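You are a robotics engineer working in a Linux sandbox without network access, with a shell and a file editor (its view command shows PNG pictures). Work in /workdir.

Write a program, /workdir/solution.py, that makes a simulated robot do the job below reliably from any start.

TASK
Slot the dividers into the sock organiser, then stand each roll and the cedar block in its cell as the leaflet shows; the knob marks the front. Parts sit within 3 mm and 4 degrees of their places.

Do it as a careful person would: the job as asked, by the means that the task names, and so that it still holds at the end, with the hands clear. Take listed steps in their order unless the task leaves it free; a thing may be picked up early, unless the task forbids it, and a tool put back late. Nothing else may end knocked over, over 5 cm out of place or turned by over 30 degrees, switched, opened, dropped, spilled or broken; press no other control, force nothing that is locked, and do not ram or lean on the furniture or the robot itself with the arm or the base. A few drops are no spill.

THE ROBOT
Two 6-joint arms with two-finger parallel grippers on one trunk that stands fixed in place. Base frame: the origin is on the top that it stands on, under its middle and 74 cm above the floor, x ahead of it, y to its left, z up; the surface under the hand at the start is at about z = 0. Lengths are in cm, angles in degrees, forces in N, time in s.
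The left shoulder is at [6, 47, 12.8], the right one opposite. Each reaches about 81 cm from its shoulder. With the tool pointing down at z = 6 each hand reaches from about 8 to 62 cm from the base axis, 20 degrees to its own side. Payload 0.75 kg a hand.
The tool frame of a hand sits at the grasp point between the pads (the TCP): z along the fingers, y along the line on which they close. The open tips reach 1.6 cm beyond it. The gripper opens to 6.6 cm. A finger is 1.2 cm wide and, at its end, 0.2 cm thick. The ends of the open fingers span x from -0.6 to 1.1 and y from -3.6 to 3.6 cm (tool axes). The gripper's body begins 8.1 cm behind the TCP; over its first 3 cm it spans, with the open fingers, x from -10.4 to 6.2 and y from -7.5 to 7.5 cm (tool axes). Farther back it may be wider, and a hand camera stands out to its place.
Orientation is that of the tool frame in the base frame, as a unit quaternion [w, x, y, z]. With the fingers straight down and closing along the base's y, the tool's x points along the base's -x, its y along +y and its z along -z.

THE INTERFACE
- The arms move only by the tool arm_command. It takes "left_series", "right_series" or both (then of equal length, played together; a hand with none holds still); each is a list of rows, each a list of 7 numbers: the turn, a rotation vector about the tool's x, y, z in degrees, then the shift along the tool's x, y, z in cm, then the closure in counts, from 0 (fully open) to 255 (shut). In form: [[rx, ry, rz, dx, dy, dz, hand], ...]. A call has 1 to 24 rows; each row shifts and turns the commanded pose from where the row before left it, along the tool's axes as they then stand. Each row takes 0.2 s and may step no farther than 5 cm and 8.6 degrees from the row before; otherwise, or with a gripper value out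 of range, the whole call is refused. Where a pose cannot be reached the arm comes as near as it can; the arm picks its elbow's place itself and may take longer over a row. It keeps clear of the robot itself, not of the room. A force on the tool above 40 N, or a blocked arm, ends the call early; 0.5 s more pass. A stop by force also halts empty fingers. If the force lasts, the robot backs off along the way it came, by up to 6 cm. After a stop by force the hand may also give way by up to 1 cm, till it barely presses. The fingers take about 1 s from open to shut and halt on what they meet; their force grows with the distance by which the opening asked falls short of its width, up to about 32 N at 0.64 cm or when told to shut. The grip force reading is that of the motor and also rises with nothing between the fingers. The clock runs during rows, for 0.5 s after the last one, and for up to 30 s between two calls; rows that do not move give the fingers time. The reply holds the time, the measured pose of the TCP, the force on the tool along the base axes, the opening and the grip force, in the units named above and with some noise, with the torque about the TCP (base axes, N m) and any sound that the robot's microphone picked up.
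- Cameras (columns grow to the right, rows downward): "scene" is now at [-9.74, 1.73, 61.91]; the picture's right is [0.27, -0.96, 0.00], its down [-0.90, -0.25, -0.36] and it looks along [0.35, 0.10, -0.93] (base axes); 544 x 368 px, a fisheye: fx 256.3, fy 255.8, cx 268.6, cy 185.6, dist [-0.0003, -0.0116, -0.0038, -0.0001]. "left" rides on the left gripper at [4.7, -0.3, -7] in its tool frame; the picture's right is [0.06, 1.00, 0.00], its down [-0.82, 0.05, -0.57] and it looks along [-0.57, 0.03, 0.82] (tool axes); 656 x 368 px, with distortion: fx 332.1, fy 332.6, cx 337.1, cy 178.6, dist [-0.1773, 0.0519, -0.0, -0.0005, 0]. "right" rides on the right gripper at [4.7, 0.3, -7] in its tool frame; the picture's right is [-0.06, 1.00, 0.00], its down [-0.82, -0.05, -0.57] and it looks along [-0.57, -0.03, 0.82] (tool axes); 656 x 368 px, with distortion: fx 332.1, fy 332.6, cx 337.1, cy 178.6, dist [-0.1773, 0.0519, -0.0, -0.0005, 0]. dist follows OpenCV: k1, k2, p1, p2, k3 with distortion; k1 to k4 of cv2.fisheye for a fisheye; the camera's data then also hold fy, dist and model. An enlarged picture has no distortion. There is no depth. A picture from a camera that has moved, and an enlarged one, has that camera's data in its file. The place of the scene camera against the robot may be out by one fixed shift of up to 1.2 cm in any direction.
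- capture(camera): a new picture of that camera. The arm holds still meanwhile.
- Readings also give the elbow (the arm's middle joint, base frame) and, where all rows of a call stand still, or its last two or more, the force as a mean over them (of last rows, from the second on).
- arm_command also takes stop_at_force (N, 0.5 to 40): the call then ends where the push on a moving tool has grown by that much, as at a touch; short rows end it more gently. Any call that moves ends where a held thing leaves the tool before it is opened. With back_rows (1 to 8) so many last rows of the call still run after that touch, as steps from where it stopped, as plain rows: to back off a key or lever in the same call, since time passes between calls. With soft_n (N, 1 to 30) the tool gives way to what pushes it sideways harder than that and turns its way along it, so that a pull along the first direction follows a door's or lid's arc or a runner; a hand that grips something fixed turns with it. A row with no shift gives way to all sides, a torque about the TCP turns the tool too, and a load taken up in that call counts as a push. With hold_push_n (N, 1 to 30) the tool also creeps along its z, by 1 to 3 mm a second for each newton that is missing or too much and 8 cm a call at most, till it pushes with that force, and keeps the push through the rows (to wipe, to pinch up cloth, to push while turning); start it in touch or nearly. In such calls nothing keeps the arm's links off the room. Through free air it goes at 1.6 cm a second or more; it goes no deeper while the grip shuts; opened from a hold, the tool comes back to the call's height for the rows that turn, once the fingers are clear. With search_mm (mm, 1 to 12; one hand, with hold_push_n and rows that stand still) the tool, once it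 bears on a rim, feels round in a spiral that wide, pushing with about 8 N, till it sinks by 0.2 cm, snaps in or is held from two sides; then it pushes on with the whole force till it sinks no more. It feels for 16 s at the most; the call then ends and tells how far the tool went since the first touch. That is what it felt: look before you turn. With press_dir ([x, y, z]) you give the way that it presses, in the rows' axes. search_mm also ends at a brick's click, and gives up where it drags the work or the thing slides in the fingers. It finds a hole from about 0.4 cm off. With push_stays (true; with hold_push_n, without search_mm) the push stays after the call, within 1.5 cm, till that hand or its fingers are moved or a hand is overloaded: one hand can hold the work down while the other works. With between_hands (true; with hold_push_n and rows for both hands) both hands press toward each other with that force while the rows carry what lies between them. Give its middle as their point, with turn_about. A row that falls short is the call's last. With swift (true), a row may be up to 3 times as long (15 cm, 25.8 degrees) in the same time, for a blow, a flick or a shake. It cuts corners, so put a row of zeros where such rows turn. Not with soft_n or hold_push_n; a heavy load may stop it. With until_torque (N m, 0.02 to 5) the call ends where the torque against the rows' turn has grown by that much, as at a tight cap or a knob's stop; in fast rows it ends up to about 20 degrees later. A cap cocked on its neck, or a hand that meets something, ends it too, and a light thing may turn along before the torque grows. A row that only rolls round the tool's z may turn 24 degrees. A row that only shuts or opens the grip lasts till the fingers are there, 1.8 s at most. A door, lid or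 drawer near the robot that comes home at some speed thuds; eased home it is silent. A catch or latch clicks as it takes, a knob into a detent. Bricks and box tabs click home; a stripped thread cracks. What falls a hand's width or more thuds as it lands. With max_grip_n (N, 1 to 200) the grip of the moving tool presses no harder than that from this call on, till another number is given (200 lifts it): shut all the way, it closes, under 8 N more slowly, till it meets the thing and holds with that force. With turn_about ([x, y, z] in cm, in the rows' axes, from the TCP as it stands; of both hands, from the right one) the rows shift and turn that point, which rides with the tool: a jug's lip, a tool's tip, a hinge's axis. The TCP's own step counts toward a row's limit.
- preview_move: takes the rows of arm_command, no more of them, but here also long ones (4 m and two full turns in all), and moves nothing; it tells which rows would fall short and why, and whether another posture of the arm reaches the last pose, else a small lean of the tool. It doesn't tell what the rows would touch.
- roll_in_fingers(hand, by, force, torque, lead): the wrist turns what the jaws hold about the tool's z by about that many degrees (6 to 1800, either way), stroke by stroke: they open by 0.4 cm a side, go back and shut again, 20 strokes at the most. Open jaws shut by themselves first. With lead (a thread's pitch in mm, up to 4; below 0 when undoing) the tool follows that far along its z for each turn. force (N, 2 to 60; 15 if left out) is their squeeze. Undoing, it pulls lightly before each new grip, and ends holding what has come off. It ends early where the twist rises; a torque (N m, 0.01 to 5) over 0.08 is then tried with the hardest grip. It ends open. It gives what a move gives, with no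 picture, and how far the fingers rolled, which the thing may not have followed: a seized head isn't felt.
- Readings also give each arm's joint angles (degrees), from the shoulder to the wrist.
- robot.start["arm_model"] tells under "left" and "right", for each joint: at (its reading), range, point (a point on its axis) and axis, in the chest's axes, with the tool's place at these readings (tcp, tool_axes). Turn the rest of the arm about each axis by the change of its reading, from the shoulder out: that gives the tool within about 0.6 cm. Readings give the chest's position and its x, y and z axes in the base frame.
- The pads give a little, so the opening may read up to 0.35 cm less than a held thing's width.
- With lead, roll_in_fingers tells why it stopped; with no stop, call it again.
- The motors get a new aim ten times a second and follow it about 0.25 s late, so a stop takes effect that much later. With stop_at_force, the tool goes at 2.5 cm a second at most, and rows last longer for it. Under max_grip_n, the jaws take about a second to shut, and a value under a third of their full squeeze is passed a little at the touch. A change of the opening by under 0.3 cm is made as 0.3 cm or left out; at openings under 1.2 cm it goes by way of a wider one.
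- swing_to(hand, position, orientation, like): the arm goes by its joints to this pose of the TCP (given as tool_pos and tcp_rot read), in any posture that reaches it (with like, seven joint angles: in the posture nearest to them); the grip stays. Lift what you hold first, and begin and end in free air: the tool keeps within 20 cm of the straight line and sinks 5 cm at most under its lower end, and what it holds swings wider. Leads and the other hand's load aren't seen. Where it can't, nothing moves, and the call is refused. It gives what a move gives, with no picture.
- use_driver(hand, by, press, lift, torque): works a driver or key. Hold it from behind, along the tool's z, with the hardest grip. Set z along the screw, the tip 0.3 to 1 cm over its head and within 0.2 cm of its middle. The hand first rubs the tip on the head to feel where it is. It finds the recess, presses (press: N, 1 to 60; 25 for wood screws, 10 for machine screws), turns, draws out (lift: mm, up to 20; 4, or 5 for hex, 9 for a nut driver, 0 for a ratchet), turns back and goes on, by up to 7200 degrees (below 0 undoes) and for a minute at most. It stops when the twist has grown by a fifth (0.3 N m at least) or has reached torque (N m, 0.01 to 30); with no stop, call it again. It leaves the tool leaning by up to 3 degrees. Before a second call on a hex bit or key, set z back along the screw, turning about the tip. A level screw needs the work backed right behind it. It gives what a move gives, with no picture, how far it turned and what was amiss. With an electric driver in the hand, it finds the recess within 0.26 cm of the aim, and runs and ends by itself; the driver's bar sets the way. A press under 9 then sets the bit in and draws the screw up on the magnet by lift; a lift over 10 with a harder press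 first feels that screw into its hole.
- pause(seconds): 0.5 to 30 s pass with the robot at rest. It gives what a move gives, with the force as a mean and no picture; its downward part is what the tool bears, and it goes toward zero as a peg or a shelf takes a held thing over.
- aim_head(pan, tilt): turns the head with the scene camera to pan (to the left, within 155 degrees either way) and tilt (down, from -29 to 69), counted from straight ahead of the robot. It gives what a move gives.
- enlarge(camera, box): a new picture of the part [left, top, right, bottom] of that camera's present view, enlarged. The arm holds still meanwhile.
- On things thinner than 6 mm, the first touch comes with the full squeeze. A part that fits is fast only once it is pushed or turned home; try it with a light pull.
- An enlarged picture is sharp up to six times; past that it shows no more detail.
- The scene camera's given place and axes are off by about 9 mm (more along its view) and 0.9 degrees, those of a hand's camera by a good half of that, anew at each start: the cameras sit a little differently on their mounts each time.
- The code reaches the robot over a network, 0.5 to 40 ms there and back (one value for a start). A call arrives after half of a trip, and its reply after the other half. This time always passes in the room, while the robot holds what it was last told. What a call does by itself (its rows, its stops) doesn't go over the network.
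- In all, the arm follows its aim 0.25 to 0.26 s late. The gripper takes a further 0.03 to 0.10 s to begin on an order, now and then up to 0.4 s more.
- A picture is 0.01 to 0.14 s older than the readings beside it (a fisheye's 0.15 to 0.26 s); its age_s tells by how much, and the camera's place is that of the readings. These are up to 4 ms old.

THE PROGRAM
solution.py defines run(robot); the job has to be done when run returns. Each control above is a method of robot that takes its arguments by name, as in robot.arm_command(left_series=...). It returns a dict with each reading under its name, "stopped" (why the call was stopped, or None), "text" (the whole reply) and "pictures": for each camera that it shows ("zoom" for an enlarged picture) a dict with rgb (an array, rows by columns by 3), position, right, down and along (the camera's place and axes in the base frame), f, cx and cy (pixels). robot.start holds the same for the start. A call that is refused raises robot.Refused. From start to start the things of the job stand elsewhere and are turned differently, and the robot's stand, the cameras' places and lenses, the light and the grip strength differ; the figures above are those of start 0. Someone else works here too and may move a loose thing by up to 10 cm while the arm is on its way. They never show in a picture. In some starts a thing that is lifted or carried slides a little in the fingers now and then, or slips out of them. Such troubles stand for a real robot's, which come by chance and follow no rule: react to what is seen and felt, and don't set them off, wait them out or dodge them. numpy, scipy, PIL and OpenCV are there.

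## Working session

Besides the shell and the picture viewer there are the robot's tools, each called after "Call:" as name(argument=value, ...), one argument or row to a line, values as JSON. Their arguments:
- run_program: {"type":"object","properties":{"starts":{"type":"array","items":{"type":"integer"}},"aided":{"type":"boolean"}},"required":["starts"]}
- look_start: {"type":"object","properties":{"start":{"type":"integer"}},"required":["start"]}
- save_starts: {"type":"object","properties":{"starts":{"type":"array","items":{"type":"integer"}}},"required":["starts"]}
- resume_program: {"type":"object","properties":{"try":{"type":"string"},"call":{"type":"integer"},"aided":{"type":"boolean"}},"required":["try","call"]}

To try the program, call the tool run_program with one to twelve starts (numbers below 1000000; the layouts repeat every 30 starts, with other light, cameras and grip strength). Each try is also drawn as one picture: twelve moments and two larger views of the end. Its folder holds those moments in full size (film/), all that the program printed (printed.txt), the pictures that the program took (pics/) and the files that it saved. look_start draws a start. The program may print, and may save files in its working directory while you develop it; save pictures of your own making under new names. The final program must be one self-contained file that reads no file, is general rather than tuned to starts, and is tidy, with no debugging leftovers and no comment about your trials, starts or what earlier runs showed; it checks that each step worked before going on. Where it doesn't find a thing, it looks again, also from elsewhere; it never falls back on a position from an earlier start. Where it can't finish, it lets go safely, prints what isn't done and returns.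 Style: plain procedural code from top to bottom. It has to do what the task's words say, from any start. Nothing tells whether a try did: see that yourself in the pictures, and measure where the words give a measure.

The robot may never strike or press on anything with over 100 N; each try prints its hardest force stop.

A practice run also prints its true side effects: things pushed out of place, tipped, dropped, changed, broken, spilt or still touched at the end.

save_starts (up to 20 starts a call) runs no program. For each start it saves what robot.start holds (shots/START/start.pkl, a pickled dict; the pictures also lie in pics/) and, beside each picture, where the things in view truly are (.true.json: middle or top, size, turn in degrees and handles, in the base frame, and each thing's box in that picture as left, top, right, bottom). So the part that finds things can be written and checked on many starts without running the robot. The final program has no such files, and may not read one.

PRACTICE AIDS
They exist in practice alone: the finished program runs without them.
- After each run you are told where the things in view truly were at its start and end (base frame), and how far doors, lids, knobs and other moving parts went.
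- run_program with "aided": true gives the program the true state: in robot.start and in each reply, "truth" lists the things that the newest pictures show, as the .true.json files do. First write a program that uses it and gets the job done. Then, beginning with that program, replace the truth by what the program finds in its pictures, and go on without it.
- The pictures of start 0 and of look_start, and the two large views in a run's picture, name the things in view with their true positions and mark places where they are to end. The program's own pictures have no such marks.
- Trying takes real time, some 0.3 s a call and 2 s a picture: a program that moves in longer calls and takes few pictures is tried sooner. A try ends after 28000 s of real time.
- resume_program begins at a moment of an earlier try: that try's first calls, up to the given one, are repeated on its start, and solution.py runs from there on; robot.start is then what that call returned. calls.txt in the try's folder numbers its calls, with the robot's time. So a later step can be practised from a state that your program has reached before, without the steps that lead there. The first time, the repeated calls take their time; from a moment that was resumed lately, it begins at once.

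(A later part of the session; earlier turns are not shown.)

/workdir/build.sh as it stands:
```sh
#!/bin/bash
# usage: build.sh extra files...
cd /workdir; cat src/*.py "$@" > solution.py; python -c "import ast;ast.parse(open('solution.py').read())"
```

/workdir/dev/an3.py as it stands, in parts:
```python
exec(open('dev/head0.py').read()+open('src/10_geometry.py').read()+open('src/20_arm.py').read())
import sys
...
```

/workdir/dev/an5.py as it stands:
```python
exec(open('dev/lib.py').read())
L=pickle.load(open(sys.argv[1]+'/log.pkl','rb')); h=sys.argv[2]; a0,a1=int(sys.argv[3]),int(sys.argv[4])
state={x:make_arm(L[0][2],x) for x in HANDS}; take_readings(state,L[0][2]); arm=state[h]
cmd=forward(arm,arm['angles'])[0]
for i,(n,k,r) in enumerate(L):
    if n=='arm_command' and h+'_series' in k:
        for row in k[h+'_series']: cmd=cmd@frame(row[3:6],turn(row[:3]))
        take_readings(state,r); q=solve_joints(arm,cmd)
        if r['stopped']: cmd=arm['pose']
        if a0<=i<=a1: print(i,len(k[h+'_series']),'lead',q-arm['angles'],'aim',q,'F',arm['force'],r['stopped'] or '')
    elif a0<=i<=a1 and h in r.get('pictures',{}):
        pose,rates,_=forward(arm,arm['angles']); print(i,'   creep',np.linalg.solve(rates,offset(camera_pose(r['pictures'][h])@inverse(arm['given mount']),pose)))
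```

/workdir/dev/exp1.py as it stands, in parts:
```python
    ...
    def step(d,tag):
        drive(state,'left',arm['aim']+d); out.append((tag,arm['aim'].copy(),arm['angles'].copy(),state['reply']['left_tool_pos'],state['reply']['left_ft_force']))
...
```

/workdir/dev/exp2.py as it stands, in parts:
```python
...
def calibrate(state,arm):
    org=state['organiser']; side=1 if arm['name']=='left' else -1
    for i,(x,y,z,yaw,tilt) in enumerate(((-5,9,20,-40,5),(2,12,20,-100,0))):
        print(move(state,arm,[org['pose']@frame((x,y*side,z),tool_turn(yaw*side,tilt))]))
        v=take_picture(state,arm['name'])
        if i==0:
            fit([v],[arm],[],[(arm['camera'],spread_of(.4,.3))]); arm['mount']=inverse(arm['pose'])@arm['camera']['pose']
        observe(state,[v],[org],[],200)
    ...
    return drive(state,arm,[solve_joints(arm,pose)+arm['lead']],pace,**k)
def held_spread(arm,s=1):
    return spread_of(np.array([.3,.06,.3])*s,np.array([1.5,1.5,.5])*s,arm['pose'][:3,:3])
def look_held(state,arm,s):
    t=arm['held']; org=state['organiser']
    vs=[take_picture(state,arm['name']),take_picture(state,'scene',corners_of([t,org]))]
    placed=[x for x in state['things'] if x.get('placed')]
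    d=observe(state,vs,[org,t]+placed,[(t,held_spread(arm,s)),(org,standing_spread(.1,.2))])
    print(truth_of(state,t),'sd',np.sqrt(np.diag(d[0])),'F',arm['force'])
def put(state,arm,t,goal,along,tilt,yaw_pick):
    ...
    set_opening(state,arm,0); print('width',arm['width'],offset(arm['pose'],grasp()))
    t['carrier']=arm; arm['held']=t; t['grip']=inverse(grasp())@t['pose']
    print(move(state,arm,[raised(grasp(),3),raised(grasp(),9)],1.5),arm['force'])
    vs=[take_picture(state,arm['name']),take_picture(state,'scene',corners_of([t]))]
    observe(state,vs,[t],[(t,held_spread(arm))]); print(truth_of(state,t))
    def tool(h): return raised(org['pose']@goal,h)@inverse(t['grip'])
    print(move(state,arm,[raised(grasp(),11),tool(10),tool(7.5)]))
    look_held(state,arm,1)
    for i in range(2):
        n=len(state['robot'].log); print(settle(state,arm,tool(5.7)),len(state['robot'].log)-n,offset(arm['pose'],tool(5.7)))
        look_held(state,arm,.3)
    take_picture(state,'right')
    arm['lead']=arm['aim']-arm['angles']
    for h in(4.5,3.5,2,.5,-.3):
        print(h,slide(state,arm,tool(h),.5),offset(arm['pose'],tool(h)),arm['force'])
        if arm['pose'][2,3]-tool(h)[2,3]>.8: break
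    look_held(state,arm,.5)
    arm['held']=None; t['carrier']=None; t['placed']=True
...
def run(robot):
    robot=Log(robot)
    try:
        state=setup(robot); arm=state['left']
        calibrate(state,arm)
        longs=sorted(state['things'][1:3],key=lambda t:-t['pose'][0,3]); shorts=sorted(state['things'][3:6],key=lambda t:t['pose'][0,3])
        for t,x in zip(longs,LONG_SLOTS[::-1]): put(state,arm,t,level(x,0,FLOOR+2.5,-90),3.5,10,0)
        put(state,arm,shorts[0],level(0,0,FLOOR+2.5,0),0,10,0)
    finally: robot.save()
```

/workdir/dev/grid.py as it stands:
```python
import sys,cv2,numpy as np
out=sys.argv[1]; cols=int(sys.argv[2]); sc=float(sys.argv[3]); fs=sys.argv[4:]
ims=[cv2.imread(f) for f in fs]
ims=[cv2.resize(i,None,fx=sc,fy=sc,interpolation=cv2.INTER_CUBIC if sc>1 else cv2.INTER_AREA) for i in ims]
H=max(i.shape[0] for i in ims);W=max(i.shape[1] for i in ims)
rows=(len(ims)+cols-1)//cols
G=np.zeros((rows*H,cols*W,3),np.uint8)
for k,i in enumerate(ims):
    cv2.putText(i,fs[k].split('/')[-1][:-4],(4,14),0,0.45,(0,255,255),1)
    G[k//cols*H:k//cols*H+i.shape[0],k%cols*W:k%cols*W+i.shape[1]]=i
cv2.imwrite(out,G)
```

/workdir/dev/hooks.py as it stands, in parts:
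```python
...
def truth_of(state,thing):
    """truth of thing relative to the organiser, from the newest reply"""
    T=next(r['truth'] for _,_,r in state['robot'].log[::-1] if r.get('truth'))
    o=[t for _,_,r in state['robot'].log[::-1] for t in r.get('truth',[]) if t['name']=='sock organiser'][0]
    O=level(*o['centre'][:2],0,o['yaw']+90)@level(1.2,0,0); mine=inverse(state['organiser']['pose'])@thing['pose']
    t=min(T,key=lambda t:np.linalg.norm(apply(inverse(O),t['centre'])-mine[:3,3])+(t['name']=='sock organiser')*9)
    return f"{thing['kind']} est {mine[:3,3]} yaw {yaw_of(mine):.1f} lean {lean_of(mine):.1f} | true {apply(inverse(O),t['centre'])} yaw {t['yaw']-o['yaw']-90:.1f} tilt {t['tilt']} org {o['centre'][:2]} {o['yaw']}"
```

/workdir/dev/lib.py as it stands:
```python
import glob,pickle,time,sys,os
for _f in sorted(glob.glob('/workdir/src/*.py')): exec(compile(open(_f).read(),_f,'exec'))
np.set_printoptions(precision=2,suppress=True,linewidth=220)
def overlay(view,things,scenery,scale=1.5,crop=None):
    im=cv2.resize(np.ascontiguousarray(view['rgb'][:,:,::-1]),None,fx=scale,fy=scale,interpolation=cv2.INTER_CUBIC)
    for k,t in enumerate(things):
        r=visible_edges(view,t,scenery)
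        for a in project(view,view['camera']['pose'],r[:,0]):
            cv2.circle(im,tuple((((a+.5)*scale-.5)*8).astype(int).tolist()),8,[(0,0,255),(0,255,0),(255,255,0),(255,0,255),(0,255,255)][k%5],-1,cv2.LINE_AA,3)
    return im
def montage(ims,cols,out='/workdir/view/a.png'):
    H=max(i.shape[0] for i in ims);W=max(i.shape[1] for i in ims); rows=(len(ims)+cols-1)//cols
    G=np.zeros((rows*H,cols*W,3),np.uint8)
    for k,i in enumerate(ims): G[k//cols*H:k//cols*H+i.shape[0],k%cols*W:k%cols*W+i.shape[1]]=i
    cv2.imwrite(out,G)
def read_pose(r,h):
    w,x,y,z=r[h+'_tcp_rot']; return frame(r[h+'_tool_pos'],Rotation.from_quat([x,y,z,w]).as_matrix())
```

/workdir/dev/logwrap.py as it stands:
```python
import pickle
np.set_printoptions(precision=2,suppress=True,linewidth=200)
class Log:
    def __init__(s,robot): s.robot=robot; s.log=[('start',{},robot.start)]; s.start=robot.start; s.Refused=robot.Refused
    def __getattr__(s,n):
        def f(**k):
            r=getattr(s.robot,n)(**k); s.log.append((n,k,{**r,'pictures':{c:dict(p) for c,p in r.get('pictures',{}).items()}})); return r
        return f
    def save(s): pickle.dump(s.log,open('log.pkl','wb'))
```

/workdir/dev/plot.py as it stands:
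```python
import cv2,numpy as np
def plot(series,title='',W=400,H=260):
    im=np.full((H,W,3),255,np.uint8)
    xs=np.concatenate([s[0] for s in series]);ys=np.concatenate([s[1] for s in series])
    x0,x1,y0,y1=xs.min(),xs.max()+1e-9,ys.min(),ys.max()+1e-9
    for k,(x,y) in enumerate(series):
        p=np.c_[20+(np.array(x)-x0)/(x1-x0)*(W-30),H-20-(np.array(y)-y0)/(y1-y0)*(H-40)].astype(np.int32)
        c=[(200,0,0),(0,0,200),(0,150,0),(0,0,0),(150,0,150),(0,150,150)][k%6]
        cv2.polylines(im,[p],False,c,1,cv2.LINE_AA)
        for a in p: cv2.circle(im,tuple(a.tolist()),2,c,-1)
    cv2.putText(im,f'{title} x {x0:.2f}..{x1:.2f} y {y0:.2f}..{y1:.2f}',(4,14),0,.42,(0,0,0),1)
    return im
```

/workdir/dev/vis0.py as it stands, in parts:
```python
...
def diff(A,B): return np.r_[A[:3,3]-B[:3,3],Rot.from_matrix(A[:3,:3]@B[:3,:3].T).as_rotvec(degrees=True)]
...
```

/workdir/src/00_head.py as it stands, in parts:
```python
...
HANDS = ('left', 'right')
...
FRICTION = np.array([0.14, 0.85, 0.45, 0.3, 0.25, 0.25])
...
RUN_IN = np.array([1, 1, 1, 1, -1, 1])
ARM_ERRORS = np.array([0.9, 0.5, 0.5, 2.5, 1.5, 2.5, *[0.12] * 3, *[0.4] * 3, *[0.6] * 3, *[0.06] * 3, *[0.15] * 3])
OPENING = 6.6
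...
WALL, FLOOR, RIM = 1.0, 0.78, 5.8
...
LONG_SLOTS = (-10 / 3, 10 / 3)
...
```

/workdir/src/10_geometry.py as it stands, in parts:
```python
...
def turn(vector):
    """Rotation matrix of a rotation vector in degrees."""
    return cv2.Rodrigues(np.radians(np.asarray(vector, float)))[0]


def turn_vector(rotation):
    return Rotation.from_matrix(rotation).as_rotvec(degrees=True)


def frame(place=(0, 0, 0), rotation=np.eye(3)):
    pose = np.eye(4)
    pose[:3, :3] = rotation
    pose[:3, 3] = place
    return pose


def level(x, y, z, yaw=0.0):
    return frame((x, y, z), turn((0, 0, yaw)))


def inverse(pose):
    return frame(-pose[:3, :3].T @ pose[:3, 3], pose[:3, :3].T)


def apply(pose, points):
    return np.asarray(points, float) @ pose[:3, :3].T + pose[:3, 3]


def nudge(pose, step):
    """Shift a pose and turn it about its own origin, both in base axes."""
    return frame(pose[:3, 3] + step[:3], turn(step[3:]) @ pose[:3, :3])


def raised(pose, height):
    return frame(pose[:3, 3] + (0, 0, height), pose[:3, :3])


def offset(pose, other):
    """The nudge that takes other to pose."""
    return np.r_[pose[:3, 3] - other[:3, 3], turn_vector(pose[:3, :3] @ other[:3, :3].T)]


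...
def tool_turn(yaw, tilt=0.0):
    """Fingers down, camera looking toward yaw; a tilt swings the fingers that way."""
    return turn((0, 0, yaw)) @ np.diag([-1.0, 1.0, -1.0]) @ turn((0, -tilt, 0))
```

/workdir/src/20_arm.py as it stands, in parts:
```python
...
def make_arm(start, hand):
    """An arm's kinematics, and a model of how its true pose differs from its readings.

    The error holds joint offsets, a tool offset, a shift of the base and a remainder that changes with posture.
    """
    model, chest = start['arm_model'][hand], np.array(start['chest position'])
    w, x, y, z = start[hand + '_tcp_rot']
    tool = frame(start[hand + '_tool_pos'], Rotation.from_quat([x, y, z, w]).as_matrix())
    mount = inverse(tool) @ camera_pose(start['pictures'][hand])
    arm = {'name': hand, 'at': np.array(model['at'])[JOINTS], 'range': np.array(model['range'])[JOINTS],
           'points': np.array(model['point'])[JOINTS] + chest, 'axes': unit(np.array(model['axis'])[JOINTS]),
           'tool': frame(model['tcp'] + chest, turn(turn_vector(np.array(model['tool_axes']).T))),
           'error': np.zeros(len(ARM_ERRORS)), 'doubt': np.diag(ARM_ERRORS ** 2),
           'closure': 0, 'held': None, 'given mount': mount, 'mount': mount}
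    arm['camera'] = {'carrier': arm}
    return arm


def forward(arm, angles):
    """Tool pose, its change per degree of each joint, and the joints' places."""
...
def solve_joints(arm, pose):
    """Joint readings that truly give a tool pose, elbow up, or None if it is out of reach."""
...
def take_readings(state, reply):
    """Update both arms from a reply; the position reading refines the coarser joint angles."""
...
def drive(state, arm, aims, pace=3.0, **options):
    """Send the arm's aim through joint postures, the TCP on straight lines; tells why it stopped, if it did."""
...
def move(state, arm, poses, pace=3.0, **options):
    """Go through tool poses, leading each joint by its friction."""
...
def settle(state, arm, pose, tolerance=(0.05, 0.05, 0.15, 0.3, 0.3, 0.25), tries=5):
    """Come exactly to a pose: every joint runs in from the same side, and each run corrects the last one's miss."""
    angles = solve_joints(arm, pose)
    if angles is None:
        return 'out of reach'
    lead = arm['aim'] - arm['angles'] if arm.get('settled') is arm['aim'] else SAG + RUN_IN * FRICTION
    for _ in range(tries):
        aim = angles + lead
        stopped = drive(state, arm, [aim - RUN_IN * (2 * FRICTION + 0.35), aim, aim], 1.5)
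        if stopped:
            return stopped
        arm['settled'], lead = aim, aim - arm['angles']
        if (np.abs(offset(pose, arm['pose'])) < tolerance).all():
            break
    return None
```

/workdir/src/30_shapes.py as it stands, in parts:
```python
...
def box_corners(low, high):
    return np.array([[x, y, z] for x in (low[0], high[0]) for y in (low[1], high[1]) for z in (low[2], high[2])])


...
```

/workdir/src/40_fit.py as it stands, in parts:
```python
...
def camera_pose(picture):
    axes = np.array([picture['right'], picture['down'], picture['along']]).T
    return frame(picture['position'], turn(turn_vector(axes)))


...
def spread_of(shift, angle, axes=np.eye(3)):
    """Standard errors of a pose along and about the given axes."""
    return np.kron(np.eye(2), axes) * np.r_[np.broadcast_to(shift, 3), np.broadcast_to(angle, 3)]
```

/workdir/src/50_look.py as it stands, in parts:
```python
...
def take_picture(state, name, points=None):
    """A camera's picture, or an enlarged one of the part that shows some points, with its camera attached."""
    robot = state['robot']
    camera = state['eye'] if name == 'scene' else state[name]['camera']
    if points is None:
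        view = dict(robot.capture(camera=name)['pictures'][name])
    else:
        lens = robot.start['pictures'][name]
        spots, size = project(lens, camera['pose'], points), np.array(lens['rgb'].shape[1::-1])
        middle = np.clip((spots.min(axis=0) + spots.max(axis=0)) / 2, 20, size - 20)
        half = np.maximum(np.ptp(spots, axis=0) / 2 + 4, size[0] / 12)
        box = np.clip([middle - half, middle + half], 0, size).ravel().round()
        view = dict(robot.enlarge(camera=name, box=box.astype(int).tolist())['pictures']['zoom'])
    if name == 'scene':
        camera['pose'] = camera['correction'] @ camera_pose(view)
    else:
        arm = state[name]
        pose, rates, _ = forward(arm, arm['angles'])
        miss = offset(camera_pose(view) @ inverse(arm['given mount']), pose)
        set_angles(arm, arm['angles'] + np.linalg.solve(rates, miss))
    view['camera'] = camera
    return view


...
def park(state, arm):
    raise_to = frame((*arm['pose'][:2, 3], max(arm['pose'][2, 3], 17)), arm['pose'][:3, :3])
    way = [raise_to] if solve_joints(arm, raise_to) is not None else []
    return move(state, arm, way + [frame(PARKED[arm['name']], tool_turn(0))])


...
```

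```bash
cd /workdir && python - <<'E'
s=open('src/10_geometry.py').read()
s=s.replace('''    return frame(pose[:3, 3] + step[:3], turn(step[3:]) @ pose[:3, :3])''','''    return frame(pose[:3, 3] + step[:3], turn(turn_vector(turn(step[3:]) @ pose[:3, :3])))''')
s=s.replace('''def inverse(pose):
    return frame(-pose[:3, :3].T @ pose[:3, 3], pose[:3, :3].T)''','''def inverse(pose):
    return np.linalg.inv(pose)''')
open('src/10_geometry.py','w').write(s)
E
cat > dev/an6.py <<'E'
exec(open('dev/lib.py').read())
for d in('008_start0','011_start0'):
  L=pickle.load(open(f'runs/{d}/log.pkl','rb'))
  for h in HANDS:
    M=[]
    for n,k,r in L:
        if 'left_gripper_width' in r: last=r
        if h in r.get('pictures',{}): M.append(inverse(read_pose(last,h))@camera_pose(r['pictures'][h]))
    o=np.array([offset(m,M[-1]) for m in M]); print(d,h,M[-1][:3,3],'first',o[0],'mean',o[1:].mean(0),'sd',o[1:].std(0))
print(L[0][2]['pictures']['left']['position'],L[0][2]['left_tool_pos'],L[0][2]['pictures']['left']['right'])
E
python dev/an6.py
cat > dev/exp3.py <<'E'
def run(robot):
    state={'robot':robot}
    for h in HANDS: state[h]=make_arm(robot.start,h)
    take_readings(state,robot.start)
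    park(state,state['right']); arm=state['left']
    pose=frame([36,5,16],tool_turn(-90,10)); move(state,arm,[pose]); q=solve_joints(arm,pose); aim=q+RUN_IN*FRICTION
    B=RUN_IN*(2*FRICTION+0.35)
    styles={'A':([aim-B,aim,aim],1.5),'B':([aim-B,aim-B,aim-B*.6,aim-B*.4,aim-B*.3,aim-B*.2,aim-B*.1,aim,aim],1.5),
      'C':([aim-B*1.5,aim-B*1.5,aim-B*1.5,aim-B,aim-B*.5,aim,aim],1.5),
      'D':([aim+B*k for k in(-1,-1,.8,.8,-.6,-.6,.45,.45,-.3,-.3,.2,.2,0)],5),
      'E':([aim-B*1.5,aim-B*1.5,aim-B*1.5,aim-B*.5,aim-B*.4,aim-B*.3,aim-B*.2,aim-B*.15,aim-B*.1,aim-B*.05,aim,aim,aim],1.5)}
    rng=np.random.default_rng(0)
    for n,(aims,pace) in styles.items():
        a=[];b=[];P=[]
        for i in range(10):
            d=rng.normal(size=6)*.15*(i>=4)
            drive(state,arm,[x+d for x in aims],pace); a.append(aim+d-arm['angles']); P.append(offset(arm['pose'],forward(arm,aim+d)[0]))
            take_readings(state,robot.pause(seconds=1)); b.append(aim+d-arm['angles'])
        a=np.array(a)[1:];b=np.array(b)[1:]; P=np.array(P)[1:]
        print(n,'lead',a.mean(0),'sd same',a[:3].std(0),'sd',a.std(0),'creep',(a-b).mean(0),'pose sd',P.std(0))
E
./build.sh dev/logwrap.py dev/exp3.py
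```

```text
008_start0 left [ 4.73 -0.34 -6.98] first [ 0.07  0.04  0.01 -0.06 -0.05  0.04] mean [-0.02  0.01  0.01 -0.02 -0.03  0.08] sd [0.04 0.02 0.02 0.04 0.04 0.06]
008_start0 right [ 4.7   0.33 -6.97] first [ 0.08 -0.01 -0.02 -0.08  0.12 -0.  ] mean [ 0.02 -0.02 -0.01 -0.01  0.07  0.01] sd [0.03 0.02 0.02 0.04 0.05 0.03]
011_start0 left [ 4.71 -0.34 -6.95] first [ 0.09  0.04 -0.02 -0.03 -0.    0.02] mean [ 0.01 -0.   -0.01  0.04  0.03  0.06] sd [0.02 0.02 0.02 0.04 0.04 0.05]
011_start0 right [ 4.78  0.3  -6.98] first [ 0.01  0.02 -0.01  0.1   0.   -0.07] mean [-0.    0.01 -0.01  0.04 -0.02 -0.01] sd [0.   0.01 0.01 0.04 0.02 0.01]
[24.04  1.24 29.88] [28.8, 1.61, 22.88] [-0.05  1.    0.02]
```

Call:
run_program(
  starts=[0],
  aided=true,
)

```text
start 0: the program ran to its end; ended at 218 s after 102 calls; force stops 0; side effects: none; picture: runs/012_start0/film.png
truly, at the start (base frame, cm): sock organiser middle [31.5, 2.0, 4.4], turned -90.0 degrees; long divider middle [37.8, 33.8, 2.9], turned -90.0 degrees; long divider middle [33.8, 33.8, 2.9], turned -90.0 degrees; short divider middle [29.8, 33.8, 2.9], turned -90.0 degrees; short divider middle [25.8, 33.9, 2.9], turned -90.0 degrees; short divider middle [21.8, 33.9, 2.9], turned -90.0 degrees; sock roll middle [30.5, -37.2, 4.0], turned -90.0 degrees; sock roll middle [38.7, -20.8, 4.0], turned -90.0 degrees; sock roll middle [22.3, -29.0, 4.0], turned -90.0 degrees; sock roll middle [38.7, -37.2, 4.0], turned -90.0 degrees; sock roll middle [38.7, -29.0, 4.0], turned -90.0 degrees; sock roll middle [22.3, -37.2, 4.0], turned -90.0 degrees; rolled tie middle [30.5, -20.8, 4.2], turned -90.0 degrees; rolled tie middle [22.3, -20.8, 4.2], turned -90.0 degrees; cedar block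 middle [30.5, -29.0, 3.9], turned -90.0 degrees; sock tray middle [30.5, -29.0, 0.6], turned -90.0 degrees
truly, at the end (base frame, cm): sock organiser middle [31.5, 2.0, 4.4], turned -90.0 degrees; long divider middle [37.8, 33.8, 2.9], turned -90.0 degrees; long divider middle [33.8, 33.8, 2.9], turned -90.0 degrees; short divider middle [29.8, 33.8, 2.9], turned -90.0 degrees; short divider middle [25.8, 33.9, 2.9], turned -90.0 degrees; short divider middle [21.8, 33.9, 2.9], turned -90.0 degrees; sock roll middle [30.5, -37.2, 4.0], turned -90.0 degrees; sock roll middle [38.7, -20.8, 4.0], turned -90.0 degrees; sock roll middle [22.3, -29.0, 4.0], turned -90.0 degrees; sock roll middle [38.7, -37.2, 4.0], turned -90.0 degrees; sock roll middle [38.7, -29.0, 4.0], turned -90.0 degrees; sock roll middle [22.3, -37.2, 4.0], turned -90.0 degrees; rolled tie middle [30.5, -20.8, 4.2], turned -90.0 degrees; rolled tie middle [22.3, -20.8, 4.2], turned -90.0 degrees; cedar block middle [30.5, -29.0, 3.9], turned -90.0 degrees; sock tray middle [30.5, -29.0, 0.6], turned -90.0 degrees
A lead [ 0.19  0.62 -0.07 -0.07  0.08  0.22] sd same [0.06 0.17 0.23 0.13 0.11 0.05] sd [0.1  0.17 0.32 0.1  0.17 0.09] creep [ 0.01  0.03  0.04  0.01 -0.03  0.  ] pose sd [0.11 0.05 0.09 0.12 0.09 0.12]
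B lead [ 0.26  0.58  0.2  -0.08 -0.18  0.17] sd same [0.02 0.06 0.16 0.01 0.11 0.05] sd [0.06 0.12 0.17 0.08 0.13 0.15] creep [ 0.01  0.02  0.06  0.01 -0.02  0.  ] pose sd [0.04 0.04 0.08 0.1  0.07 0.14]
C lead [ 0.3   0.6   0.38  0.07 -0.35  0.16] sd same [0.01 0.05 0.03 0.1  0.04 0.17] sd [0.17 0.15 0.23 0.11 0.15 0.17] creep [ 0.01  0.03  0.07  0.   -0.02  0.01] pose sd [0.11 0.1  0.07 0.09 0.11 0.14]
D lead [ 0.23 -0.35  0.28 -0.19 -0.39 -0.01] sd same [0.13 0.21 0.03 0.08 0.01 0.14] sd [0.1  0.34 0.38 0.07 0.22 0.12] creep [-0.   -0.01  0.01  0.   -0.01 -0.  ] pose sd [0.1  0.1  0.24 0.22 0.16 0.07]
E lead [ 0.26  0.71 -0.1   0.21 -0.01  0.22] sd same [0.02 0.07 0.12 0.04 0.17 0.  ] sd [0.09 0.06 0.23 0.11 0.18 0.21] creep [0.01 0.04 0.03 0.   0.   0.06] pose sd [0.08 0.04 0.13 0.14 0.16 0.15]
```

```bash
cd /workdir && python dev/grid.py view/a.png 3 0.75 runs/006_start0/pics/{016,021,041}_zoom.png runs/004_start0/pics/{004,009,017}_zoom.png
```

```text
[ WARN:0@0.027] global loadsave.cpp:275 findDecoder imread_('runs/004_start0/pics/004_zoom.png'): can't open/read file: check file path/integrity
[ WARN:0@0.036] global loadsave.cpp:275 findDecoder imread_('runs/004_start0/pics/017_zoom.png'): can't open/read file: check file path/integrity
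Traceback (most recent call last):
  File "/workdir/dev/grid.py", line 4, in <module>
    ims=[cv2.resize(i,None,fx=sc,fy=sc,interpolation=cv2.INTER_CUBIC if sc>1 else cv2.INTER_AREA) for i in ims]
         ~~~~~~~~~~^^^^^^^^^^^^^^^^^^^^^^^^^^^^^^^^^^^^^^^^^^^^^^^^^^^^^^^^^^^^^^^^^^^^^^^^^^^^^^
cv2.error: OpenCV(4.12.0) /io/opencv/modules/imgproc/src/resize.cpp:4208: error: (-215:Assertion failed) !ssize.empty() in function 'resize'
```

View /workdir/view/a.png

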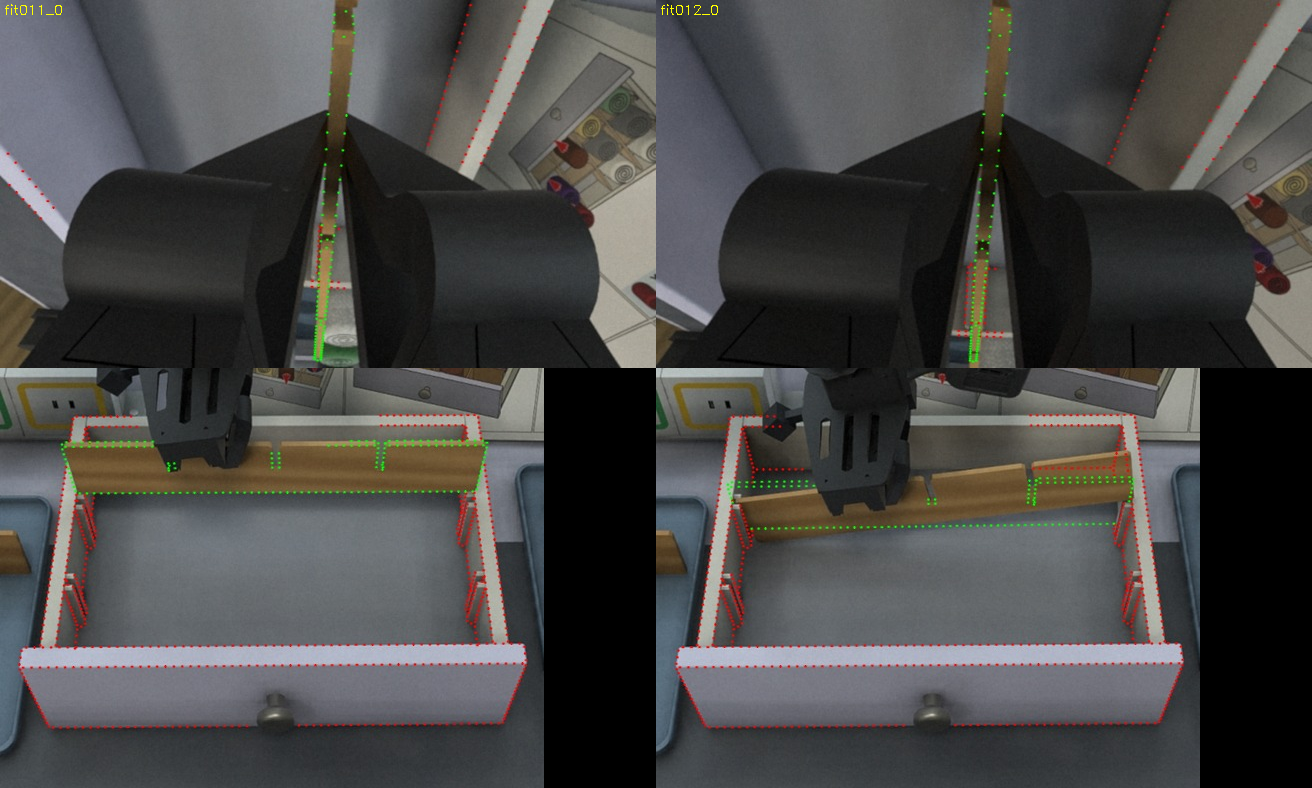

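```bash
cd /workdir && sed -i '2a import os\nif os.path.exists(out): os.remove(out)' dev/grid.py && echo "if os.path.exists('/workdir/view/a.png'): os.remove('/workdir/view/a.png')" >> dev/lib.py && python - <<'E'
s=open('src/20_arm.py').read()
s=s.replace('''    w, x, y, z = start[hand + '_tcp_rot']
    tool = frame(start[hand + '_tool_pos'], Rotation.from_quat([x, y, z, w]).as_matrix())
    mount = inverse(tool) @ camera_pose(start['pictures'][hand])
''','''    w, x, y, z = start[hand + '_tcp_rot']
    tool = frame(start[hand + '_tool_pos'], Rotation.from_quat([x, y, z, w]).as_matrix())
''')
s=s.replace("""'closure': 0, 'held': None, 'given mount': mount, 'mount': mount}""","""'closure': 0, 'held': None, 'mount': inverse(tool) @ camera_pose(start['pictures'][hand])}""")
s=s.replace("""[aim - RUN_IN * (2 * FRICTION + 0.35), aim, aim], 1.5)""","""[aim - share * RUN_IN * (2 * FRICTION + 0.35) for share in RUN_IN_STEPS], 1.5)""")
open('src/20_arm.py','w').write(s)
s=open('src/00_head.py').read()
s=s.replace("ARM_ERRORS =","RUN_IN_STEPS = (1, 1, 0.6, 0.4, 0.3, 0.2, 0.1, 0, 0)\nARM_ERRORS =")
open('src/00_head.py','w').write(s)
s=open('src/50_look.py').read()
a=s.index("    else:\n        arm = state[name]"); b=s.index("    view['camera'] = camera")
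s=s[:a]+s[b:]
open('src/50_look.py','w').write(s)
s=open('dev/exp2.py').read()
s=s.replace("""        v=take_picture(state,arm['name'])
        if i==0:
""","""        take_readings(state,state['robot'].pause(seconds=.5)); v=take_picture(state,arm['name'])
        if i==0:
            arm['camera']['pose']=arm['pose']@inverse(forward(arm,arm['angles'])[0])@camera_pose(v)
""")
a=s.index('def held_spread'); b=s.index('def look_held')
s=s[:a]+'''def held_spread(arm,s=1,swing=1.5):
    sp=spread_of(np.array([.3,.06,.3])*s,np.array([1.5*s,swing,.5*s]),arm['pose'][:3,:3])
    lever=arm['held']['pose'][:3,3]-apply(arm['pose'],(.3,0,1.4))
    sp[:3,3:]=np.radians(np.cross(sp[3:,3:].T,lever)).T
    return sp
'''+s[b:]
s=s.replace("def look_held(state,arm,s):","def look_held(state,arm,s,swing=1):").replace("held_spread(arm,s))","held_spread(arm,s,swing))")
s=s.replace("""    print(truth_of(state,t),'sd',np.sqrt(np.diag(d[0])),'F',arm['force'])""","""    return inverse(org['pose'])@t['pose']""")
a=s.index("    for i in range(2):\n        n=len"); b=s.index("def run(robot)")
s=s[:a]+'''    R=state['right']; calibrate(state,R)
    print(move(state,R,[org['pose']@frame((-2,-24,19),tool_turn(60,0))]))
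    def ends(P): return (apply(P,[[-13.9,0,-2.5],[13.9,0,-2.5]])-apply(goal,[[-13.9,0,-2.5],[13.9,0,-2.5]])).ravel()
    for k,d in enumerate([(0,0,0),(0,0,0),(.05,0,0),(-.1,0,0),(0,.1,0),(0,-.1,0),(.15,0,0),(0,.2,0),(0,0,.4),(0,-.2,0),(-.2,0,0),(0,0,0)]):
        def tool(h): return nudge(raised(org['pose']@goal,h),np.r_[d[:2],0,0,0,d[2]])@inverse(t['grip'])
        n=len(state['robot'].log); e=settle(state,arm,tool(5.8),(.04,.05,.15,.3,.3,.15)); n=len(state['robot'].log)-n
        if e: print(e); break
        a=ends(look_held(state,arm,.2,.5)); g=t['grip'].copy()
        arm['lead']=arm['aim']-arm['angles']
        drive(state,arm,[arm['aim']+solve_joints(arm,raised(arm['pose'],-1.7))-arm['angles']],.2); f=arm['force']
        free=ends(inverse(org['pose'])@t['pose'])
        b=ends(look_held(state,arm,.4,3))
        if k in(0,3,7): take_picture(state,'right',apply(org['pose']@goal,box_corners((12,-1,2),(15,1,4))))
        print('T',d,n,'hover',a,'arm',free,'seen',b,'F',f,'grip',offset(t['grip'],g)[[0,2,4]])
        move(state,arm,[tool(6.3)],1)
        look_held(state,arm,.3,1)
'''+s[b:]
s=s.replace("""        for t,x in zip(longs,LONG_SLOTS[::-1]): put(state,arm,t,level(x,0,FLOOR+2.5,-90),3.5,10,0)
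        put(state,arm,shorts[0],level(0,0,FLOOR+2.5,0),0,10,0)""","""        put(state,arm,longs[0],level(LONG_SLOTS[0],0,FLOOR+2.5,-90),3.5,5,0)""")
open('dev/exp4.py','w').write(s)
E
./build.sh dev/logwrap.py dev/hooks.py dev/exp4.py; echo "_p=print
def print(*a):
    open('out.txt','a').write(' '.join(map(str,a))+'\n')" >> dev/logwrap.py; ./build.sh dev/logwrap.py dev/hooks.py dev/exp4.py
```

```text
(no output)
```

Call:
run_program(
  starts=[0],
  aided=true,
)

```text
start 0: the program ran to its end; ended at 254 s after 195 calls; force stops 0; side effects: sd long is still touched; picture: runs/013_start0/film.png
truly, at the start (base frame, cm): sock organiser middle [31.5, 2.0, 4.4], turned -90.0 degrees; long divider middle [37.8, 33.8, 2.9], turned -90.0 degrees; long divider middle [33.8, 33.8, 2.9], turned -90.0 degrees; short divider middle [29.8, 33.8, 2.9], turned -90.0 degrees; short divider middle [25.8, 33.9, 2.9], turned -90.0 degrees; short divider middle [21.8, 33.9, 2.9], turned -90.0 degrees; sock roll middle [30.5, -37.2, 4.0], turned -90.0 degrees; sock roll middle [38.7, -20.8, 4.0], turned -90.0 degrees; sock roll middle [22.3, -29.0, 4.0], turned -90.0 degrees; sock roll middle [38.7, -37.2, 4.0], turned -90.0 degrees; sock roll middle [38.7, -29.0, 4.0], turned -90.0 degrees; sock roll middle [22.3, -37.2, 4.0], turned -90.0 degrees; rolled tie middle [30.5, -20.8, 4.2], turned -90.0 degrees; rolled tie middle [22.3, -20.8, 4.2], turned -90.0 degrees; cedar block middle [30.5, -29.0, 3.9], turned -90.0 degrees; sock tray middle [30.5, -29.0, 0.6], turned -90.0 degrees
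truly, at the end (base frame, cm): sock organiser middle [31.4, 2.2, 4.4], turned -90.0 degrees; long divider middle [28.7, 1.9, 9.3], turned -89.0 degrees; long divider middle [33.6, 33.9, 2.9], turned -90.0 degrees; short divider middle [29.6, 33.9, 2.9], turned -90.0 degrees; short divider middle [25.6, 33.9, 2.9], turned -90.0 degrees; short divider middle [21.6, 33.9, 2.9], turned -90.0 degrees; sock roll middle [30.5, -37.2, 4.0], turned -90.0 degrees; sock roll middle [38.7, -20.8, 4.0], turned -90.0 degrees; sock roll middle [22.3, -29.0, 4.0], turned -90.0 degrees; sock roll middle [38.7, -37.2, 4.0], turned -90.0 degrees; sock roll middle [38.7, -29.0, 4.0], turned -90.0 degrees; sock roll middle [22.3, -37.2, 4.0], turned -90.0 degrees; rolled tie middle [30.5, -20.8, 4.2], turned -90.0 degrees; rolled tie middle [22.3, -20.8, 4.2], turned -90.0 degrees; cedar block middle [30.5, -29.0, 3.9], turned -90.0 degrees; sock tray middle [30.5, -29.0, 0.6], turned -90.0 degrees
truly, parts that move: socket bar switch turns from -6 (shut) to 6 (open) degrees: -6 at the start, -6 to -6 on the way, -6 at the end
```

```bash
cd /workdir && d=$(ls -d runs/* | tail -1); echo $d; grep '^T\|reach' $d/out.txt; ls $d/pics | grep zoom.png | tr '\n' ' '
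```

```text
runs/013_start0
T (0, 0, 0) 5 hover [-0.17  0.15  5.84 -0.12  0.15  5.87] arm [-0.11  0.1   4.07 -0.06  0.1   4.11] seen [-0.14  0.16  4.09 -0.06  0.16  4.04] F [ 0.3 -1.4  4.6] grip [0.05 0.03 0.13]
T (0, 0, 0) 5 hover [0.17 0.04 6.02 0.19 0.04 6.13] arm [-0.06  0.09  4.24 -0.01  0.09  4.26] seen [-0.05  0.07  4.25  0.    0.07  4.27] F [ 1.3 -2.8  5. ] grip [-0.02 -0.02 -0.03]
T (0.05, 0, 0) 3 hover [ 0.06 -0.04  5.97  0.01 -0.04  6.16] arm [0.   0.01 4.34 0.06 0.01 4.45] seen [-0.01 -0.09  4.16  0.03 -0.08  4.98] F [-0.4  2.5  6.4] grip [-0.04 -0.15 -1.48]
T (-0.1, 0, 0) 5 hover [-0.03  0.    5.83 -0.19  0.    5.96] arm [-0.09  0.    4.46 -0.36  0.01  4.59] seen [-0.09 -0.07  4.29 -0.43 -0.06  5.01] F [ 0.7 -0.6  6.3] grip [-0.03 -0.13 -1.24]
T (0, 0.1, 0) 5 hover [-0.05  0.15  5.81  0.2   0.15  5.74] arm [-0.02 -0.    4.43  0.27  0.    4.54] seen [-0.04 -0.09  4.16  0.28 -0.08  4.99] F [1.7 0.  6.7] grip [-0.02 -0.1  -1.49]
T (0, -0.1, 0) 5 hover [-0.12 -0.03  5.93  0.09 -0.03  5.87] arm [-0.12 -0.06  4.29  0.03 -0.06  4.16] seen [-0.11 -0.05  4.31 -0.   -0.05  4.07] F [ 2.  -1.8  3.9] grip [-0.    0.02  0.2 ]
T (0.15, 0, 0) 5 hover [0.22 0.04 5.82 0.14 0.04 5.93] arm [ 0.02 -0.07  4.19  0.12 -0.07  4.34] seen [-0.   -0.05  4.23  0.09 -0.05  4.29] F [ 1.4 -1.9  5.1] grip [ 0.01 -0.01  0.11]
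T (0, 0.2, 0) 5 hover [ 0.06  0.14  5.79 -0.01  0.14  5.83] arm [-0.08  0.15  4.14 -0.05  0.15  4.16] seen [-0.09  0.13  4.18 -0.04  0.13  4.19] F [ 2.8 -2.1  5.4] grip [-0.02 -0.03 -0.02]
T (0, 0, 0.4) 5 hover [-0.15 -0.01  5.94  0.08 -0.01  5.98] arm [-0.07 -0.06  4.24  0.11 -0.06  4.27] seen [-0.09 -0.08  4.25  0.04 -0.08  4.21] F [ 1.2 -1.   4.9] grip [-0.    0.02  0.12]
T (0, -0.2, 0) 5 hover [ 0.21 -0.25  5.89  0.2  -0.25  6.15] arm [ 0.23 -0.43  4.5   0.22 -0.43  4.91] seen [ 0.19 -0.46  4.3   0.18 -0.45  5.13] F [ 1.7 -1.6  5.8] grip [-0.02 -0.02 -0.91]
T (-0.2, 0, 0) 5 hover [-0.07 -0.04  5.92 -0.21 -0.04  5.91] arm [ 0.01  0.02  4.25 -0.11  0.02  4.24] seen [-0.   -0.12  3.86 -0.18 -0.1   4.93] F [ 0.4 -0.1  5.4] grip [-0.   -0.15 -2.26]
T (0, 0, 0) 5 hover [ 0.06  0.04  5.89 -0.07  0.05  6.08] arm [ 0.03 -0.04  4.34 -0.06 -0.04  4.56] seen [ 0.01 -0.09  4.17 -0.05 -0.08  4.86] F [ 1.1 -0.2  6. ] grip [-0.02 -0.06 -0.97]
007_zoom.png 008_zoom.png 009_zoom.png 010_zoom.png 023_zoom.png 034_zoom.png 038_zoom.png 056_zoom.png 059_zoom.png 060_zoom.png 063_zoom.png 073_zoom.png 076_zoom.png 079_zoom.png 086_zoom.png 089_zoom.png 092_zoom.png 101_zoom.png 104_zoom.png 105_zoom.png 109_zoom.png 117_zoom.png 121_zoom.png 124_zoom.png 132_zoom.png 136_zoom.png 139_zoom.png 147_zoom.png 150_zoom.png 154_zoom.png 162_zoom.png 165_zoom.png 166_zoom.png 169_zoom.png 177_zoom.png 181_zoom.png 184_zoom.png 192_zoom.png 195_zoom.png 198_zoom.png 206_zoom.png 209_zoom.png 212_zoom.png 220_zoom.png 224_zoom.png 227_zoom.png 
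```

```bash
cd /workdir && sed -i "s/^    elif a0<=i<=a1 and h in r.*/    elif 0:/" dev/an5.py && python dev/an5.py runs/013_start0 left 60 100 | cut -c1-150; grep -A3 'fit2[0-5]' runs/013_start0/out.txt | grep fit | cut -c1-150 | head -8; python dev/grid.py view/a.png 2 0.9 runs/013_start0/pics/{060,105}_zoom.png
```

```text
60 9 lead [ 0.07  0.95 -0.59 -0.2   0.24 -0.16] aim [ 59.13  24.26  83.02   3.88  68.84 -29.26] F [ 1.3 -2.8  5. ] 
63 4 lead [ 0.05 -0.44 -1.77 -0.23  1.02  0.08] aim [ 59.09  21.57  80.12   3.94  72.5  -28.92] F [ 0.4 -1.2 -8.2] 
66 9 lead [ 0.31  0.89 -0.44 -0.5   0.33  0.22] aim [ 59.09  23.51  81.35   4.49  71.42 -28.98] F [-1.   1.8  1.8] 
67 10 lead [ 0.27  0.91 -0.55 -0.02  0.31  0.2 ] aim [ 59.27  23.56  80.86   3.68  71.9  -29.  ] F [-0.5  1.7  2.2] 
68 10 lead [ 0.33  1.14 -0.65 -0.22  0.39  0.37] aim [ 59.22  23.58  80.75   4.17  71.87 -29.03] F [ 1.7 -1.   5.5] 
71 9 lead [ 0.32  1.13 -0.53 -0.17  0.14  0.1 ] aim [ 59.22  24.47  82.7    4.23  69.04 -29.2 ] F [-0.4  2.5  6.4] 
74 3 lead [ 0.45 -0.05 -1.31 -0.63  0.94  0.44] aim [ 59.54  23.31  78.67   2.76  74.21 -28.06] F [-1.7  4.7 -5.4] 
77 9 lead [ 0.22  0.8  -0.38 -0.01  0.37  0.14] aim [ 59.8   24.46  79.66   3.18  73.58 -27.86] F [ 1.  -1.   4.8] 
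78 10 lead [ 0.1   0.55 -0.4  -0.03  0.51  0.23] aim [ 59.88  24.41  79.22   2.86  74.1  -27.97] F [-0.7  1.9  3.3] 
79 10 lead [ 0.22  1.05 -1.04 -0.13  0.71  0.02] aim [ 59.76  24.16  79.21   2.85  74.24 -27.88] F [-2.   5.5  0.9] 
80 10 lead [ 0.12  0.76 -0.42 -0.13  0.34  0.01] aim [ 59.87  24.66  78.57   2.75  74.44 -28.09] F [-1.5  1.6  2.3] 
81 10 lead [ 0.3   0.88 -0.73 -0.55  0.56  0.5 ] aim [ 59.78  24.37  79.19   2.75  74.07 -28.1 ] F [ 0.4 -0.5  5. ] 
84 9 lead [ 0.04  1.31 -0.76 -0.2   0.36  0.38] aim [ 59.78  25.24  81.14   2.78  71.25 -28.22] F [ 0.7 -0.6  6.3] 
88 3 lead [ 0.27  0.58 -1.6  -0.73  0.79  0.32] aim [ 59.96  24.59  77.19   1.97  76.18 -27.18] F [-4.3  8.2 -4.8] 
91 9 lead [ 0.11  0.64 -0.71 -0.18  0.21  0.08] aim [ 59.84  25.18  78.69   2.59  75.09 -27.42] F [-2.1  3.6  0.8] 
92 11 lead [ 0.15  1.16 -0.96 -0.28  0.66  0.01] aim [ 59.81  24.97  77.93   2.1   75.45 -27.59] F [0.5 0.2 3.7] 
93 10 lead [ 0.02  0.7  -0.71 -0.27  0.41 -0.16] aim [ 59.85  25.49  77.68   2.01  75.91 -27.66] F [-4.3  9.2 -0.8] 
94 10 lead [ 0.    1.06 -1.18 -0.19  0.73  0.28] aim [ 59.71  25.03  77.93   2.02  75.65 -27.82] F [-1.2  1.9  2.4] 
95 10 lead [ 0.01  0.89 -1.04 -0.1   0.57 -0.19] aim [ 59.7   25.39  77.45   2.1   75.97 -27.39] F [-2.7  4.3  1.4] 
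98 9 lead [ 0.    1.14 -0.68 -0.18  0.36 -0.25] aim [ 59.7   26.25  79.42   2.12  73.15 -27.45] F [1.7 0.  6.7] 
  fit20 org:667/0.77 lon:210/0.85 | lef[-0.01 -0.01  0.02  0.02  0.05 -0.  ] lon[-0.02 -0.03  0.17 -1.47  0.15 -0.03] org[ 0. -0.  0.  0.  0. -0.]
  fit21 org:642/0.80 lon:218/0.82 | lef[-0.02  0.01 -0.03 -0.04 -0.11  0.07] lon[-0.02  0.06 -0.21 -0.28  0.05  0.1 ] org[-0. -0.  0.  0.  0. -0.]
  fit22 org:653/0.79 lon:215/0.83 | lef[ 0.06 -0.02  0.03  0.03  0.11 -0.07] lon[ 0.06 -0.04  0.14 -0.04 -0.03 -0.07] org[0.01 0.   0.   0.   0.   0.0
  fit23 org:671/0.77 lon:203/0.85 | lef[-0.02  0.   -0.01  0.03  0.05  0.  ] lon[-0.03 -0.02  0.12 -1.21 -0.05 -0.13] org[-0.  0.  0.  0.  0. -0.]
  fit24 org:664/0.78 lon:213/0.84 | lef[-0.01 -0.02 -0.01 -0.01 -0.05  0.04] lon[-0.01 -0.06 -0.06 -0.12 -0.06  0.  ] org[-0.   -0.    0.    0.    0. 
  fit25 org:648/0.80 lon:217/0.82 | lef[0.02 0.01 0.01 0.   0.07 0.01] lon[ 0.03  0.02  0.06 -0.05  0.09  0.09] org[0. 0. 0. 0. 0. 0.]
  fit26 org:663/0.78 lon:210/0.84 | lef[-0.   -0.   -0.01  0.02  0.02  0.  ] lon[-0.   -0.02  0.09 -1.47 -0.06  0.06] org[-0. -0.  0.  0.  0.  0.]
  fit27 org:666/0.78 lon:216/0.81 | lef[ 0.01 -0.02 -0.01 -0.03  0.01  0.04] lon[ 0.01 -0.05  0.02 -0.53 -0.16 -0.05] org[-0.   -0.    0.    0.    0. 
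```

View /workdir/view/a.png

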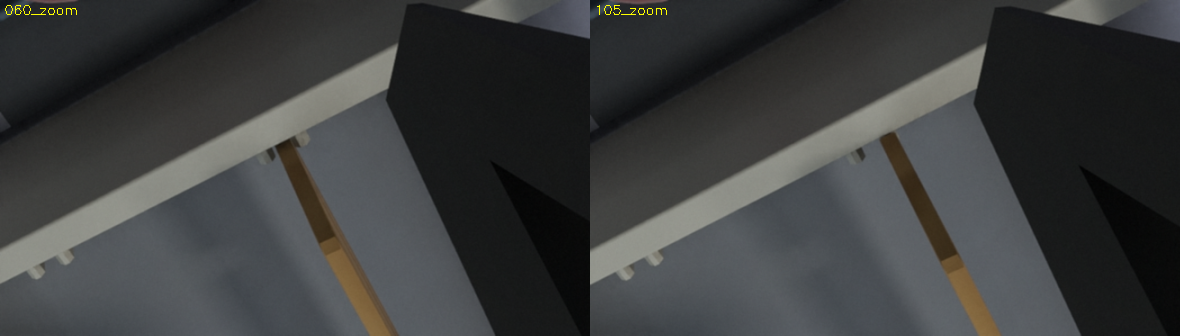

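```bash
cd /workdir && cat > dev/an7.py <<'E'
exec(open('dev/lib.py').read()); exec(open('dev/plot.py').read())
L=pickle.load(open(sys.argv[1]+'/log.pkl','rb')); h=sys.argv[2]; a0=int(sys.argv[3])
state={x:make_arm(L[0][2],x) for x in HANDS}; take_readings(state,L[0][2]); arm=state[h]
cmd=forward(arm,arm['angles'])[0]; D=[];T=[];J=[]
for i,(n,k,r) in enumerate(L):
    if n=='arm_command' and h+'_series' in k:
        for row in k[h+'_series']: cmd=cmd@frame(row[3:6],turn(row[:3]))
        take_readings(state,r); q=solve_joints(arm,cmd); rates=forward(arm,arm['angles'])[1]
        if i>=a0: D.append(q-arm['angles']); T.append(-(np.degrees(rates[:3]).T@arm['force']/100+rates[3:].T@r[h+'_moment'])); J.append(rates)
D=np.array(D);T=np.array(T); ims=[]; Rs=[]
for j in range(6):
    c=np.linalg.lstsq(np.c_[np.diff(T[:,j])],np.diff(D[:,j]),rcond=None)[0][0]
    res=D[:,j]-c*T[:,j]; Rs.append(res); print(j,'deg/Nm',round(c,2),'sd tau part',round((c*T[:,j]).std(),2),'sd res step',round(np.diff(res).std(),2))
    x=np.arange(len(D)); ims.append(plot([(x,c*T[:,j]),(x,res)],f'j{j}',520,220))
montage(ims,3)
E
python dev/an7.py runs/013_start0 left 40
```

```text
0 deg/Nm 0.01 sd tau part 0.0 sd res step 0.13
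1 deg/Nm 0.25 sd tau part 0.41 sd res step 0.34
2 deg/Nm 0.15 sd tau part 0.24 sd res step 0.38
3 deg/Nm 0.43 sd tau part 0.05 sd res step 0.24
4 deg/Nm -0.04 sd tau part 0.02 sd res step 0.31
5 deg/Nm 1.21 sd tau part 0.03 sd res step 0.23
```

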